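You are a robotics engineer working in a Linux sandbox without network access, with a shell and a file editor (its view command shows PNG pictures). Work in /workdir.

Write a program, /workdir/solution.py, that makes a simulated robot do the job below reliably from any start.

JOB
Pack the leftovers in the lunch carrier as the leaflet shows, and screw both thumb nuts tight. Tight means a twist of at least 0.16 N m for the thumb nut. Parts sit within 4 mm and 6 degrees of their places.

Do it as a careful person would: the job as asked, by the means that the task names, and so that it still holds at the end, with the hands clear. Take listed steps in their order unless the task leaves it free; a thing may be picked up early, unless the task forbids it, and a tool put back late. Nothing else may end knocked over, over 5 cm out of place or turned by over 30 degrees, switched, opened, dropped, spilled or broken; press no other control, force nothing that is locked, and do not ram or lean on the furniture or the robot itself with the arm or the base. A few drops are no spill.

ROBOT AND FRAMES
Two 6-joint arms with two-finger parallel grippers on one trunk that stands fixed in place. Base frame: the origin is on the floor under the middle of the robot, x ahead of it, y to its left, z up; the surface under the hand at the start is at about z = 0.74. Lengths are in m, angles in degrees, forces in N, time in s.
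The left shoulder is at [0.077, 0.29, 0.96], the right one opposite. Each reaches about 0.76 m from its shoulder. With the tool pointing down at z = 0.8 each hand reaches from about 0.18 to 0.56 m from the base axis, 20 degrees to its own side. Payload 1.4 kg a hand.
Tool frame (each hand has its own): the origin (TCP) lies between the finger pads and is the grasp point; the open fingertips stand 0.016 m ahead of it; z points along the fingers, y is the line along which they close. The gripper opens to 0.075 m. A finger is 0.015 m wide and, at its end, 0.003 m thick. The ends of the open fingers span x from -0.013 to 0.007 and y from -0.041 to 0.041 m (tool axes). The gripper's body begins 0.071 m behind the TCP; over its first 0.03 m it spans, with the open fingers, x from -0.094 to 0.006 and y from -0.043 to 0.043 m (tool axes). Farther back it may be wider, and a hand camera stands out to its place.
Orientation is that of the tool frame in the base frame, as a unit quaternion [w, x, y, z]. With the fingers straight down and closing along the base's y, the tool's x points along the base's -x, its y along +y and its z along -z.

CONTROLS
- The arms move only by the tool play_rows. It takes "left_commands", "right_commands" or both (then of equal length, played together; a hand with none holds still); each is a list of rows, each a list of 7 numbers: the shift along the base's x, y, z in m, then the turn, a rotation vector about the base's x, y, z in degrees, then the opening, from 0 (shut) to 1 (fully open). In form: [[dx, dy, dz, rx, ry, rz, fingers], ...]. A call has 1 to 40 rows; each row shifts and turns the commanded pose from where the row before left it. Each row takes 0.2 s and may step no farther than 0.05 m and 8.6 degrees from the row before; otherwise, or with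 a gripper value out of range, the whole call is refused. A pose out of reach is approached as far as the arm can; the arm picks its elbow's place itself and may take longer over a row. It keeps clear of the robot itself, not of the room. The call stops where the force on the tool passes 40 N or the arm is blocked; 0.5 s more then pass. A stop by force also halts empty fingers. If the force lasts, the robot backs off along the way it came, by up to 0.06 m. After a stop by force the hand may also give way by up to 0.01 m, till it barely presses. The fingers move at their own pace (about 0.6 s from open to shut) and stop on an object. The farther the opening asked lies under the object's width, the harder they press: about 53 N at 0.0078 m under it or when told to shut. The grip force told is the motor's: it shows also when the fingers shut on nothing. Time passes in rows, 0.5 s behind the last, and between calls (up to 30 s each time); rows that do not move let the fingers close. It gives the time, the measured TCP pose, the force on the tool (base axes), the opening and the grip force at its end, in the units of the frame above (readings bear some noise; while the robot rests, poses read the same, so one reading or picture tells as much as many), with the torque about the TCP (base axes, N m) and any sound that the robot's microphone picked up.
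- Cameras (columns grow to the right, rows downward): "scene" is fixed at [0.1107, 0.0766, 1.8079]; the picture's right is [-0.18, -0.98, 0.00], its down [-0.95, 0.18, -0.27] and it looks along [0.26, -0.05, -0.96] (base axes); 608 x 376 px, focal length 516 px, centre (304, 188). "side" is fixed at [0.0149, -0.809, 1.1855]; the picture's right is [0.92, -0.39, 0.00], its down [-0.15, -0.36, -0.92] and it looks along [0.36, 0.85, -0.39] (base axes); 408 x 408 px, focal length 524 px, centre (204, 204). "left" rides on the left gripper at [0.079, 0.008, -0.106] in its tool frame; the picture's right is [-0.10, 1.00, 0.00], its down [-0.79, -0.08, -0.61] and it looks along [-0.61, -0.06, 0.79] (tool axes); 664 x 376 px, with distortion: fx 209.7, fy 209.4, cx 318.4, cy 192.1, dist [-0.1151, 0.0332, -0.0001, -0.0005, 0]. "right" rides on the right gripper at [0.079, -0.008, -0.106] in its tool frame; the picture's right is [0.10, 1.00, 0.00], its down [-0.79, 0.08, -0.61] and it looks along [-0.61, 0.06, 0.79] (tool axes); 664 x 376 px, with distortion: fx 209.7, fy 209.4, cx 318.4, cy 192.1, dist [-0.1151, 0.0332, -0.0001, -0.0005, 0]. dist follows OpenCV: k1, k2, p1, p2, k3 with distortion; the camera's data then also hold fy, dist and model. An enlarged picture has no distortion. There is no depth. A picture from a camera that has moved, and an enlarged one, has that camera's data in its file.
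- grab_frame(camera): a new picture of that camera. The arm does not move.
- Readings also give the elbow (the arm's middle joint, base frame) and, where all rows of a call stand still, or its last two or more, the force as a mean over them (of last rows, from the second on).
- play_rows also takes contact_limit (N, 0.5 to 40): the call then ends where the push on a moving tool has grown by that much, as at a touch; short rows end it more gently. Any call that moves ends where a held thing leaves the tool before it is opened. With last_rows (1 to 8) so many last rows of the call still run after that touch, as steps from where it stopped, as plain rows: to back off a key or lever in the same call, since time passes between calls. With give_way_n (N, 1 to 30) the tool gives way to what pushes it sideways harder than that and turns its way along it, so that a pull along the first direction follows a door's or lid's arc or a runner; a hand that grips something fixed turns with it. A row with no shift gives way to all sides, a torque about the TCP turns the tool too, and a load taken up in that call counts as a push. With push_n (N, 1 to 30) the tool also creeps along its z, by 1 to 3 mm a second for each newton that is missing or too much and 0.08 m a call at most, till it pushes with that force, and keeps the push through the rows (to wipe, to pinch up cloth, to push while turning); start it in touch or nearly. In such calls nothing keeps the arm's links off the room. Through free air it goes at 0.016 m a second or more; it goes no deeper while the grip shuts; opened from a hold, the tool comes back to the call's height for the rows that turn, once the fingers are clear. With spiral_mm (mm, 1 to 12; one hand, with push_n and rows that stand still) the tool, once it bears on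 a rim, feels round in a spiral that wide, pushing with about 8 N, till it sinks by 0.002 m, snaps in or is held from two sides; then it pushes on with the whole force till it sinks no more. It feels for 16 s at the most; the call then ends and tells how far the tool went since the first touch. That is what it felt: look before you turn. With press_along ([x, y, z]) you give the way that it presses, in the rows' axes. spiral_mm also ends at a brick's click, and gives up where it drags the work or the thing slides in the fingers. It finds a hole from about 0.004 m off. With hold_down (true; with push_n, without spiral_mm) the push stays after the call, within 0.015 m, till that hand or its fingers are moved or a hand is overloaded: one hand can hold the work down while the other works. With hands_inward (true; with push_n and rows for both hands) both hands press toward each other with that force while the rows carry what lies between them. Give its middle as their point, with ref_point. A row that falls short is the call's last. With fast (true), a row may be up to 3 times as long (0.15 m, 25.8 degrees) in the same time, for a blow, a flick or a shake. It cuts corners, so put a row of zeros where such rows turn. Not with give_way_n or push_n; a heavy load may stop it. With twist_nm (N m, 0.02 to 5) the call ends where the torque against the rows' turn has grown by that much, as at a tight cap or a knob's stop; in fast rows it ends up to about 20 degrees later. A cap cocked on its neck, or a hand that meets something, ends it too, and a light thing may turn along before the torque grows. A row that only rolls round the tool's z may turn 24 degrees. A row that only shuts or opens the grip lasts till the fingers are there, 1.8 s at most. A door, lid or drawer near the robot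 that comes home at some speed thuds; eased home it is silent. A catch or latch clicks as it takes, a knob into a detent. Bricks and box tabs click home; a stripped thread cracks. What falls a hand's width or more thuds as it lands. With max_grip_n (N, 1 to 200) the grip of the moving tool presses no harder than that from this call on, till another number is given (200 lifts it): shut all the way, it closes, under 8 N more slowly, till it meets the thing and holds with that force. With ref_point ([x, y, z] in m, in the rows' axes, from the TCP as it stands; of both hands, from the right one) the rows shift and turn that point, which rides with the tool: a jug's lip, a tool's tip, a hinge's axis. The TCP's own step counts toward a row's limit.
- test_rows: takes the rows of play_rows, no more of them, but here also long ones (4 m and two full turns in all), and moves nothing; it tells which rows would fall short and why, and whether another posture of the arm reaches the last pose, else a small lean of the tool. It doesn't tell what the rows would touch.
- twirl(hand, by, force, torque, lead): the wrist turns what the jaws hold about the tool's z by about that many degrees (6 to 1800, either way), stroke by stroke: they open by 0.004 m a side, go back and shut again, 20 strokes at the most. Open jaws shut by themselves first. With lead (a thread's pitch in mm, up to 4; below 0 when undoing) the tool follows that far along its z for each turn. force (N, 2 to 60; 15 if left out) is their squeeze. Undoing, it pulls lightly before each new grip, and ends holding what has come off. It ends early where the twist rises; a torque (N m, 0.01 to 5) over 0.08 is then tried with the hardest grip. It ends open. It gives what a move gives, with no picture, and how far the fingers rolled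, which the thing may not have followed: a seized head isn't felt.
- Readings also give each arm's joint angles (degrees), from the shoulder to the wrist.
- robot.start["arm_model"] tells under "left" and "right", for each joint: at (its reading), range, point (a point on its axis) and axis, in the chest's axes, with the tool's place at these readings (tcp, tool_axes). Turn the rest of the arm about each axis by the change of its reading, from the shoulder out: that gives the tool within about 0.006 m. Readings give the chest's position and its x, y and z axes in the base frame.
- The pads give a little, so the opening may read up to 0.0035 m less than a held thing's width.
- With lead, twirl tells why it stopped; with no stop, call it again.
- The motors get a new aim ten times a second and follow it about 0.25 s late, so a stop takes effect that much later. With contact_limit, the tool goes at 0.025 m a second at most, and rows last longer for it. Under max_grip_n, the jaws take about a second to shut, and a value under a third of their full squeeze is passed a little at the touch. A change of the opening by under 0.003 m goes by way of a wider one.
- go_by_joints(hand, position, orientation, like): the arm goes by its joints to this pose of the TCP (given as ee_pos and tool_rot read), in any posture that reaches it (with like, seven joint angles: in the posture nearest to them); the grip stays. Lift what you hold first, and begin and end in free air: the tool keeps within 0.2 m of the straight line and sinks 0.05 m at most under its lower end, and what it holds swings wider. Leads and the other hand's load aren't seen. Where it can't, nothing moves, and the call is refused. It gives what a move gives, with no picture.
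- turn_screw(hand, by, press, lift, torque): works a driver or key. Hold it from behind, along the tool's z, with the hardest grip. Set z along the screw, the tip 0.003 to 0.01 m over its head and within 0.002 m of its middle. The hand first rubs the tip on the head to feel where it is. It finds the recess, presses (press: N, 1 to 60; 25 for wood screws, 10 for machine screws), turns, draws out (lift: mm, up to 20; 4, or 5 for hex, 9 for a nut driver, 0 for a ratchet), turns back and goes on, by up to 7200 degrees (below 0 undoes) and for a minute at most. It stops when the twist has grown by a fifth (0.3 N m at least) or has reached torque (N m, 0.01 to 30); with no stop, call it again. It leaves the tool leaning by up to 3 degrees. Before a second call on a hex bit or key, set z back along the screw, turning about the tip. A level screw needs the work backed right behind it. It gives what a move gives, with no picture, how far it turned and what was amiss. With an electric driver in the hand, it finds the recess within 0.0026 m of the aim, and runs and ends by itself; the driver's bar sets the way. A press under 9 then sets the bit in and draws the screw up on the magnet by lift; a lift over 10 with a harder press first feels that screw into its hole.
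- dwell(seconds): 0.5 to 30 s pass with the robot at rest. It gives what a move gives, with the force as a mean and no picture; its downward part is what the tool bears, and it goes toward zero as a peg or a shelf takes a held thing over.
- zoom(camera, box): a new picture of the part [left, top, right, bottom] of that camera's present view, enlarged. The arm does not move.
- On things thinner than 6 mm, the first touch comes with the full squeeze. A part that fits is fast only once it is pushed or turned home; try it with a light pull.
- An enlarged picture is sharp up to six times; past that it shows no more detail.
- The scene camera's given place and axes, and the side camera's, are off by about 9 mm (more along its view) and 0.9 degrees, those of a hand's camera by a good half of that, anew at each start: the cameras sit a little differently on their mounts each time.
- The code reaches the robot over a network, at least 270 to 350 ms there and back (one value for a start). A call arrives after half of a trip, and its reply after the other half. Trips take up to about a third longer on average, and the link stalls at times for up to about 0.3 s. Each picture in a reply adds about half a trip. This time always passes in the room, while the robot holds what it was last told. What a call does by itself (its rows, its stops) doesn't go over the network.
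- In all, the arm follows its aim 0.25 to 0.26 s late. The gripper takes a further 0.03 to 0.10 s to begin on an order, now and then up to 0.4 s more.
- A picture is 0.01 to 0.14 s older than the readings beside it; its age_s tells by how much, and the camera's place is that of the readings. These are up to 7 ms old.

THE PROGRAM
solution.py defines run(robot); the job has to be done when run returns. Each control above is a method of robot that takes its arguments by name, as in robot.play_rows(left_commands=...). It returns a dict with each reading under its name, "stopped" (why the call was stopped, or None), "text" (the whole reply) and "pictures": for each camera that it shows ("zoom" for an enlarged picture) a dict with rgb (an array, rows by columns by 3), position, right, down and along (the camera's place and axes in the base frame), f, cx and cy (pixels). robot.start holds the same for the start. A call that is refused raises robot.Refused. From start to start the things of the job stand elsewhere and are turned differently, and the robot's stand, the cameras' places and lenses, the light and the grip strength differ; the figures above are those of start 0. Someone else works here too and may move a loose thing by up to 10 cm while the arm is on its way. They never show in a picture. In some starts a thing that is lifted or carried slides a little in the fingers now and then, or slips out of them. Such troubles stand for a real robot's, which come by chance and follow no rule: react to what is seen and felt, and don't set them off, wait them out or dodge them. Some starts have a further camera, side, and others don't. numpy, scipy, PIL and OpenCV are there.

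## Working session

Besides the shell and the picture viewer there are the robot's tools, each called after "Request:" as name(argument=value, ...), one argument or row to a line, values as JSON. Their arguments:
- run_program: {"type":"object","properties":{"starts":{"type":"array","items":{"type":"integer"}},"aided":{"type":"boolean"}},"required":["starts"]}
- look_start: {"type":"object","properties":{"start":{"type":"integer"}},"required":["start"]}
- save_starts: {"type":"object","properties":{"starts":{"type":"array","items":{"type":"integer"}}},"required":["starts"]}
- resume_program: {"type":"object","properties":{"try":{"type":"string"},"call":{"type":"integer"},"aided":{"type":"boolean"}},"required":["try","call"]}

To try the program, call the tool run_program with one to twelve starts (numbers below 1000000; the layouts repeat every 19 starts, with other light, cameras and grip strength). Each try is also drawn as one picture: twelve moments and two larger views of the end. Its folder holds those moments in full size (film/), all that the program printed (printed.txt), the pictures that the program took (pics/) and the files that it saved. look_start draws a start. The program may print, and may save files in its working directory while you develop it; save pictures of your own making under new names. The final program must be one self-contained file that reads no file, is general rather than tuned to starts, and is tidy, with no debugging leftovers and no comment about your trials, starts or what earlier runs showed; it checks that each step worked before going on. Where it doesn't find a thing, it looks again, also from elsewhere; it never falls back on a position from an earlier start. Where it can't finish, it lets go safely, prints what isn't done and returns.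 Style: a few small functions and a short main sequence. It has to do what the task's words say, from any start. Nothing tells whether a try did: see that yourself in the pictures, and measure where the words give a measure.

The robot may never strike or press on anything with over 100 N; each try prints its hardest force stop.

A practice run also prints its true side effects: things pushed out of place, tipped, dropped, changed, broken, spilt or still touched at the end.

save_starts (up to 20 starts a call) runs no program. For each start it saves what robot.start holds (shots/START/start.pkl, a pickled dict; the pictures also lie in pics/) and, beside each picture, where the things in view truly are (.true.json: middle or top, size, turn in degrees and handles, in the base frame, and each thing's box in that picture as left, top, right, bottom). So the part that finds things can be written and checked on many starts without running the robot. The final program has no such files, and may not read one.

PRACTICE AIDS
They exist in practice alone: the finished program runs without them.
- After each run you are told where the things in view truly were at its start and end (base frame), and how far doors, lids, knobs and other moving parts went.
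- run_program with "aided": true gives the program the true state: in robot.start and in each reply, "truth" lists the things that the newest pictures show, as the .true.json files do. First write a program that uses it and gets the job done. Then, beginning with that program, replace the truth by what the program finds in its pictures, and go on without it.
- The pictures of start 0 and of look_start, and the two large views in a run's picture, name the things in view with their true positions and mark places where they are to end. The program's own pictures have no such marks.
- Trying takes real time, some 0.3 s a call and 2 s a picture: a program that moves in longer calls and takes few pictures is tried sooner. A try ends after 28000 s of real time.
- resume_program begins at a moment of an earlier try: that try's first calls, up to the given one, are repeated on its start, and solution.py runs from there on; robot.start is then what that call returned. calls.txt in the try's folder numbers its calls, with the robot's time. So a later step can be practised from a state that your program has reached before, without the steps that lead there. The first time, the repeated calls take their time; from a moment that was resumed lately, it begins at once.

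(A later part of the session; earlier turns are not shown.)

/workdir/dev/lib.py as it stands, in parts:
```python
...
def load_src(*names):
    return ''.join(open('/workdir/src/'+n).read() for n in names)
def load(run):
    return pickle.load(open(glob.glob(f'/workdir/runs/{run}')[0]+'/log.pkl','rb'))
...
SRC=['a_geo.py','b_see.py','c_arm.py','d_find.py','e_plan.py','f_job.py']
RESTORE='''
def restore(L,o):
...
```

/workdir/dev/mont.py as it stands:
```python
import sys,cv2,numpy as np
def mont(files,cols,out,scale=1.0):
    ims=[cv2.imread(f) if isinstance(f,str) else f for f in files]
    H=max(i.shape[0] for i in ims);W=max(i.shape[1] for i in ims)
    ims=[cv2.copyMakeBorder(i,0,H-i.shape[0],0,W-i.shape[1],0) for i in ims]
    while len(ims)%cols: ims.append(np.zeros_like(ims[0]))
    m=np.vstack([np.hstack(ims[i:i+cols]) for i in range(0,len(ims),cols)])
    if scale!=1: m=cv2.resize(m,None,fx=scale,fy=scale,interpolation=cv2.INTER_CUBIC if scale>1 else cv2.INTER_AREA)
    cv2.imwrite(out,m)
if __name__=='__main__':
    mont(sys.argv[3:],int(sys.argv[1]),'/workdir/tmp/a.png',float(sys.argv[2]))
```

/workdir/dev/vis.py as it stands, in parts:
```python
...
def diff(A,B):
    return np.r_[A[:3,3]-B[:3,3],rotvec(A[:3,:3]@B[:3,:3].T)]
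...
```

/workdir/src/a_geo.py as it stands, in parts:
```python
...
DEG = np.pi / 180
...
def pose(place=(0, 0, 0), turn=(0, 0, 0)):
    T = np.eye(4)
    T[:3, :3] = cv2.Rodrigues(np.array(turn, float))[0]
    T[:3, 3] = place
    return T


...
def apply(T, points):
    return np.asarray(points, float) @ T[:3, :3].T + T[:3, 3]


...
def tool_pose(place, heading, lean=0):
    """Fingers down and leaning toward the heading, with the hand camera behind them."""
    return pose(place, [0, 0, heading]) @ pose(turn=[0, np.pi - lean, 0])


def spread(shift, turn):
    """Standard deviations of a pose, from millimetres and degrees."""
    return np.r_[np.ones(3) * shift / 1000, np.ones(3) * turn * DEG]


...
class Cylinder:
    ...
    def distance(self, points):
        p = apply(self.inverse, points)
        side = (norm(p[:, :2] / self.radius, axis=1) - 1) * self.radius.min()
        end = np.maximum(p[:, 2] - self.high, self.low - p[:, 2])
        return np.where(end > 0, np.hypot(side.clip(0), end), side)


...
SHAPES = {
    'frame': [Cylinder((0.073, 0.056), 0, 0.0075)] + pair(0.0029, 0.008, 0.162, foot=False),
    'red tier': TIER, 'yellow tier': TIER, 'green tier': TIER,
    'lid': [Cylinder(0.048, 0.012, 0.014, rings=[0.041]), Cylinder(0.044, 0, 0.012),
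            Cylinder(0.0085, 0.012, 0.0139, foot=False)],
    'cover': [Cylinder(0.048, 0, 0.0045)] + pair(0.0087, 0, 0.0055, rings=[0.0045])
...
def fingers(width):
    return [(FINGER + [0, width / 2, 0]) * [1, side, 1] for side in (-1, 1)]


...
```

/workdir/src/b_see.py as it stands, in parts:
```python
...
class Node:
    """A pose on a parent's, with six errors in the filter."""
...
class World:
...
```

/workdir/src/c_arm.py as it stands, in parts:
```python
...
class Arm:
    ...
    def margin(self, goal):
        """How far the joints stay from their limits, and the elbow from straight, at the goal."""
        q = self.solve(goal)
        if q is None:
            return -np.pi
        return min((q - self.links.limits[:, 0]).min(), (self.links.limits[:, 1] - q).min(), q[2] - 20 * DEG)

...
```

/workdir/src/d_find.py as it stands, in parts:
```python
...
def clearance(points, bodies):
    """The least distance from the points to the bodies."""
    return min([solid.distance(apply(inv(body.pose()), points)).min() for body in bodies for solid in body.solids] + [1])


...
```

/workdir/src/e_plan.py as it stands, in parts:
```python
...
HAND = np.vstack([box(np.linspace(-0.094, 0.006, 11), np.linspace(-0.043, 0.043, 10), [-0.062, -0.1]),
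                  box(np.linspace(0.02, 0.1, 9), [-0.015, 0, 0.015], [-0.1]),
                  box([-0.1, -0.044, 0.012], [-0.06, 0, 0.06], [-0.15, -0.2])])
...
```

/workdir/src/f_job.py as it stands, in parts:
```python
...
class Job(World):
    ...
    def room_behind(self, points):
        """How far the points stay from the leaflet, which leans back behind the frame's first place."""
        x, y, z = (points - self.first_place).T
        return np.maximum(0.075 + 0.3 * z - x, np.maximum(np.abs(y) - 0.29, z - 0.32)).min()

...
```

View /workdir/tmp/a.png

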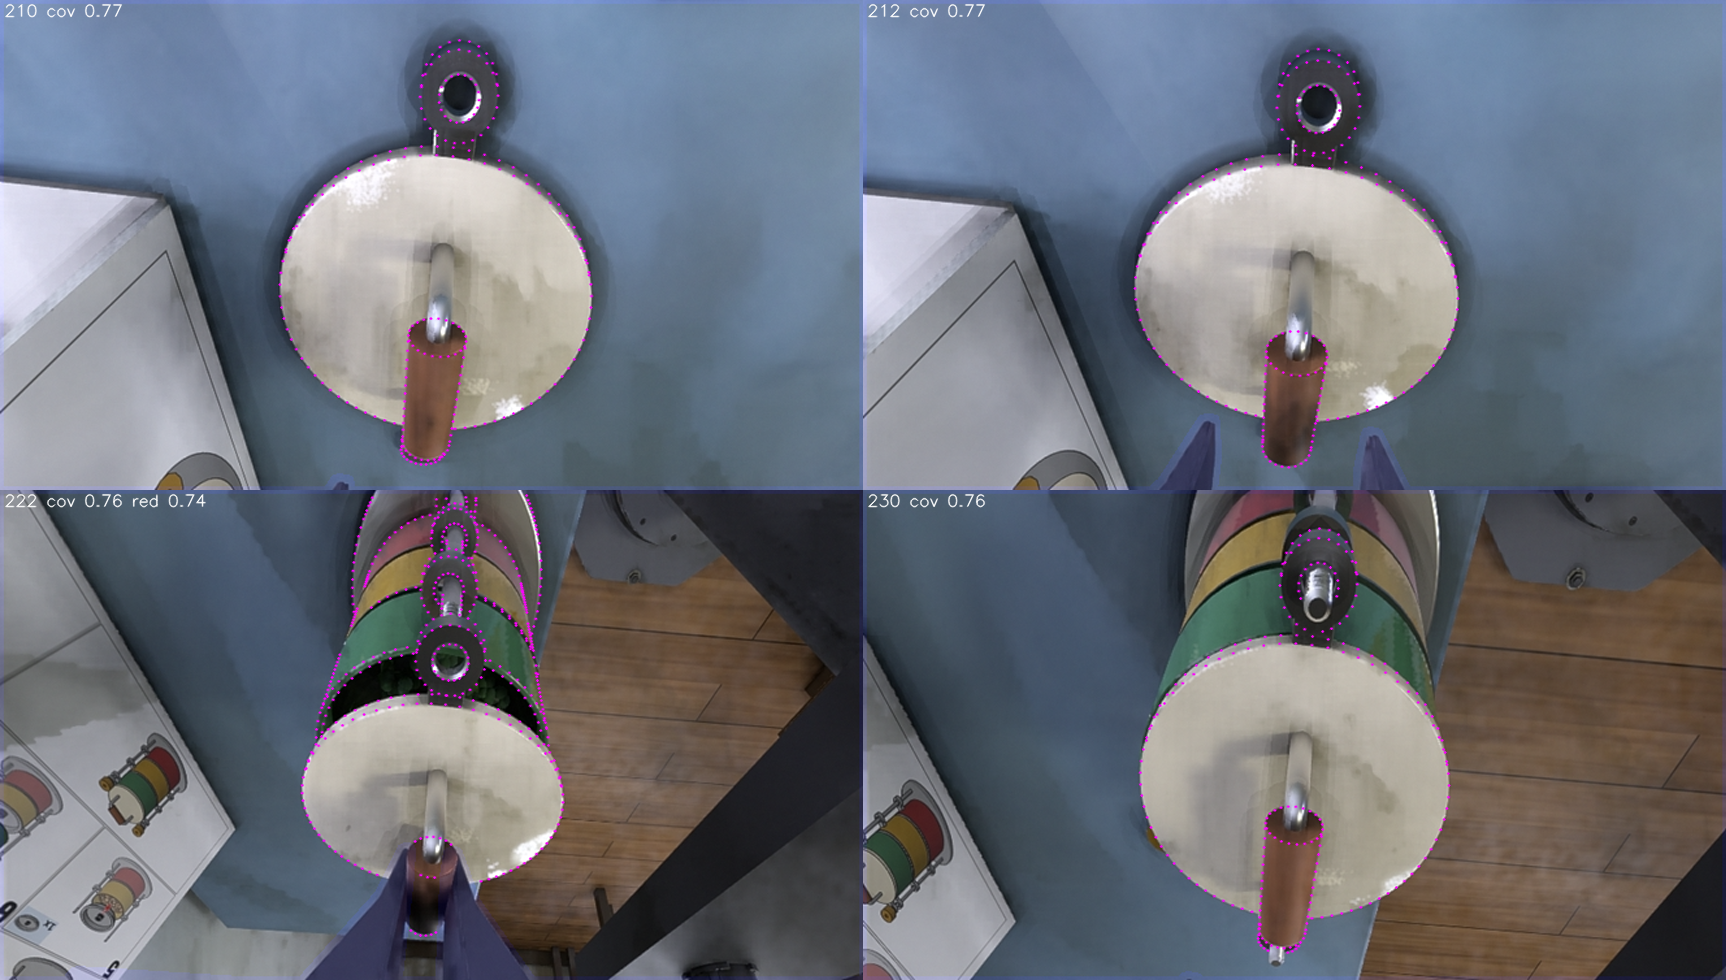

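```bash
cd /workdir/dev; cat > t22.py <<'E'
from lib import *
exec(load_src(*SRC)+RESTORE)
L=load('012_start17')
def back(call,px,z):
    o=[o for o in L['obs'] if o['call']==call][-1]; w,pic,b=restore(L,o); w.x=o['x']
    V=inv(w.bodies[3].pose())@pic.camera.pose(); d=V[:3,:3]@np.r_[(np.array(px)-pic.centre)/pic.focal,1]
    return V[:3,3]+d*(z-V[2,3])/d[2], w
print(back(212,((1303-863)/1.3,262/1.3),.0045)[0], back(230,((1299-863)/1.3,(745-490)/1.3),.0045)[0])
w=back(230,(0,0),0)[1]
SHAPES['cover']+= [Cylinder(.0025,.0045,.039,pose([x,0,0])) for x in(-.026,.026)]
def fpts(width):
    f=np.vstack(fingers(width)); return np.vstack([(f[:,None]*t+f*(1-t))[f[:,None,1]*f[:,1]>0] for t in(.25,.5)])
F=fpts(.034)
for fx,fy in((.39,0),(.43,0),(.464,-.02),(.464,.09),(.514,.09),(.526,.026),(.521,-.01)):
    w.first_place=np.array([max(fx,.46),fy,.74]); cover=Node(World(),None,pose([fx,fy,.884],[0,0,-np.pi/2]),spread(0,0),'cover')
    s='%.3f %.3f'%(fx,fy)
    for arm in w.arms:
        s+=' | '+arm.hand[0]
        for lean in(0,10,20,30,40):
            ok=[]
            for h in range(-150,151,5):
                T=tool_pose([fx,fy+arm.side*.06,.8895+.0205],h*DEG,lean*DEG)
                if arm.margin(T)>8*DEG and clearance(apply(T,F),[cover])>.005 and w.room_behind(apply(T,HAND))>.005: ok.append(h)
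            runs=np.split(ok,np.where(np.diff(ok)>5)[0]+1); r=max(runs,key=len)
            s+=' %d:%s'%(lean,'%d..%d'%(r[0],r[-1]) if len(r) else '-')
    print(s)
E
python3 t22.py
```

```text
[-0.02216819  0.0002808   0.0045    ] [-0.02229589 -0.00032378  0.0045    ]
0.390 0.000 | l 0:25..75 10:30..75 20:-110..-70 30:-120..-60 40:-125..5 | r 0:-75..-25 10:-75..-30 20:0..40 30:0..40 40:-5..90
0.430 0.000 | l 0:25..80 10:30..75 20:-110..-70 30:-120..-60 40:-120..5 | r 0:-80..-25 10:-75..-30 20:0..40 30:0..40 40:-5..90
0.464 -0.020 | l 0:75..80 10:-40..-5 20:-110..-70 30:-110..-60 40:-110..5 | r 0:-85..-45 10:-80..-30 20:0..40 30:0..40 40:-5..90
0.464 0.090 | l 0:25..90 10:30..90 20:35..80 30:-110..-60 40:-105..5 | r 0:- 10:- 20:0..40 30:0..40 40:-5..90
0.514 0.090 | l 0:90..95 10:-40..-5 20:-40..0 30:-100..-60 40:-100..5 | r 0:- 10:- 20:- 30:0..40 40:-5..90
0.526 0.026 | l 0:- 10:- 20:-40..0 30:-40..0 40:-95..5 | r 0:- 10:- 20:- 30:0..40 40:-5..90
0.521 -0.010 | l 0:- 10:- 20:-40..0 30:-40..0 40:-100..5 | r 0:- 10:- 20:0..40 30:0..40 40:-5..90
```

```bash
cd /workdir/dev; cat > t23.py <<'E'
from lib import *
exec(load_src(*SRC)+RESTORE)
L=load('012_start17')
class R: start=L['calls'][0][2]
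w=Job(R)
SHAPES['cover']+= [Cylinder(.0025,.0045,.039,pose([x,0,0])) for x in(-.023,.023)]
def fpts(width):
    f=np.vstack(fingers(width)); return np.vstack([(f[:,None]*t+f*(1-t))[f[:,None,1]*f[:,1]>0] for t in(.25,.5)])
F=fpts(.034); PAD=pose([0.001,0,-0.009])
cover=Node(World(),None,pose([0,0,0],[0,0,-np.pi/2]),spread(0,0),'cover')
print('     ',' '.join('%3d'%h for h in range(-150,91,15)))
for lean in(0,10,20,25,30,35,40):
    print('%3d: '%lean,' '.join('%3d'%(1000*clearance(apply(tool_pose([0,.06,.0055+.0125],h*DEG,lean*DEG)@PAD,F),[Node(World(),None,cover.pose()@pose([0,0,0]),spread(0,0))]) if 0 else 1000*min(s.distance(apply(inv(cover.pose())@tool_pose([0,.06,.0055+.0125],h*DEG,lean*DEG)@PAD,F)).min() for s in SHAPES['cover'][3:])) for h in range(-150,91,15)))
for fx,fy in((.39,0),(.464,-.02),(.464,.09),(.514,.09),(.526,.026),(.521,-.01)):
    w.first_place=np.array([max(fx,.46),fy,.74]); fr=Node(World(),None,pose([fx,fy,.74],[0,0,-np.pi/2]),spread(0,0),'frame')
    s='%.3f %.3f'%(fx,fy)
    for arm in w.arms:
        s+='\n   '+arm.hand[0]+' nut'
        for lean in(10,20,30,40):
            ok=[h for h in range(-150,151,5) for T in [tool_pose([fx,fy+arm.side*.06,.8895+.0125],h*DEG,lean*DEG)@PAD] if arm.margin(T)>8*DEG and w.room_behind(apply(T,HAND))>.005]
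            r=max(np.split(ok,np.where(np.diff(ok)>5)[0]+1),key=len); s+=' %d:%s'%(lean,'%d..%d'%(r[0],r[-1]) if len(r) else '-')
        s+='  lid'
        for lean in(10,20,30,40): s+=' %d'%(min(arm.margin(tool_pose([fx,fy,z],-0*DEG,lean*DEG)) for z in(.8,.94))/DEG)
        s+='  tier'
        for lean in(10,20,30,40): s+=' %d'%(max(min(arm.margin(tool_pose([fx+dx,fy,z],-arm.side*90*DEG,lean*DEG)) for z in(.79,.96)) for dx in(-.047,.047))/DEG)
    print(s)
E
python3 t23.py
```

```text
      -150 -135 -120 -105 -90 -75 -60 -45 -30 -15   0  15  30  45  60  75  90
  0:   10   4   2   4  12   4   2   4  10  10   6   5   9  16  21  26  31
 10:   10   4   4  10  17  10   4   4  10  11   7   5   5  12  18  23  28
 20:   10   6   8  13  20  13   8   6  10  13   9   4   1   7  13  17  23
 25:   10   7  10  15  21  15  10   7  10  14   9   4   0   4  10  15  21
 30:   11   9  12  17  23  17  12   9  11  13   9   5   0   2   7  12  20
 35:   11  11  14  19  25  19  14  11  11  13  10   6   0   0   5  11  18
 40:   12  13  17  22  27  22  17  13  12  13  10   7   0  -4   3   8  15
0.390 0.000
   l nut 10:-145..75 20:-140..70 30:-130..60 40:-125..55  lid 12 26 38 51  tier 14 25 36 47
   r nut 10:-75..90 20:-70..90 30:-60..90 40:-55..90  lid 12 26 38 51  tier 14 25 36 47
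0.464 -0.020
   l nut 10:-95..30 20:-110..45 30:-115..45 40:-110..45  lid -180 4 30 46  tier -180 12 26 38
   r nut 10:-70..90 20:-60..90 30:-55..90 40:-55..90  lid -180 19 36 52  tier 4 16 27 38
0.464 0.090
   l nut 10:-130..90 20:-120..80 30:-110..70 40:-105..65  lid 11 28 44 59  tier 11 19 26 33
   r nut 10:- 20:-10..90 30:-25..90 40:-30..90  lid -180 -180 -180 24  tier -180 -180 16 36
0.514 0.090
   l nut 10:-85..50 20:-100..60 30:-100..60 40:-100..60  lid -180 20 39 56  tier 1 10 18 26
   r nut 10:- 20:- 30:-5..75 40:-20..90  lid -180 -180 -180 -180  tier -180 -180 -180 8
0.526 0.026
   l nut 10:- 20:-85..35 30:-95..45 40:-100..50  lid -180 -180 24 47  tier -180 -180 14 26
   r nut 10:- 20:10..50 30:-30..90 40:-35..90  lid -180 -180 -180 29  tier -180 -180 -180 25
0.521 -0.010
   l nut 10:- 20:-75..15 30:-95..35 40:-100..40  lid -180 -180 4 37  tier -180 -180 11 27
   r nut 10:- 20:-30..85 30:-40..90 40:-45..90  lid -180 -180 20 44  tier -180 -180 14 28
```

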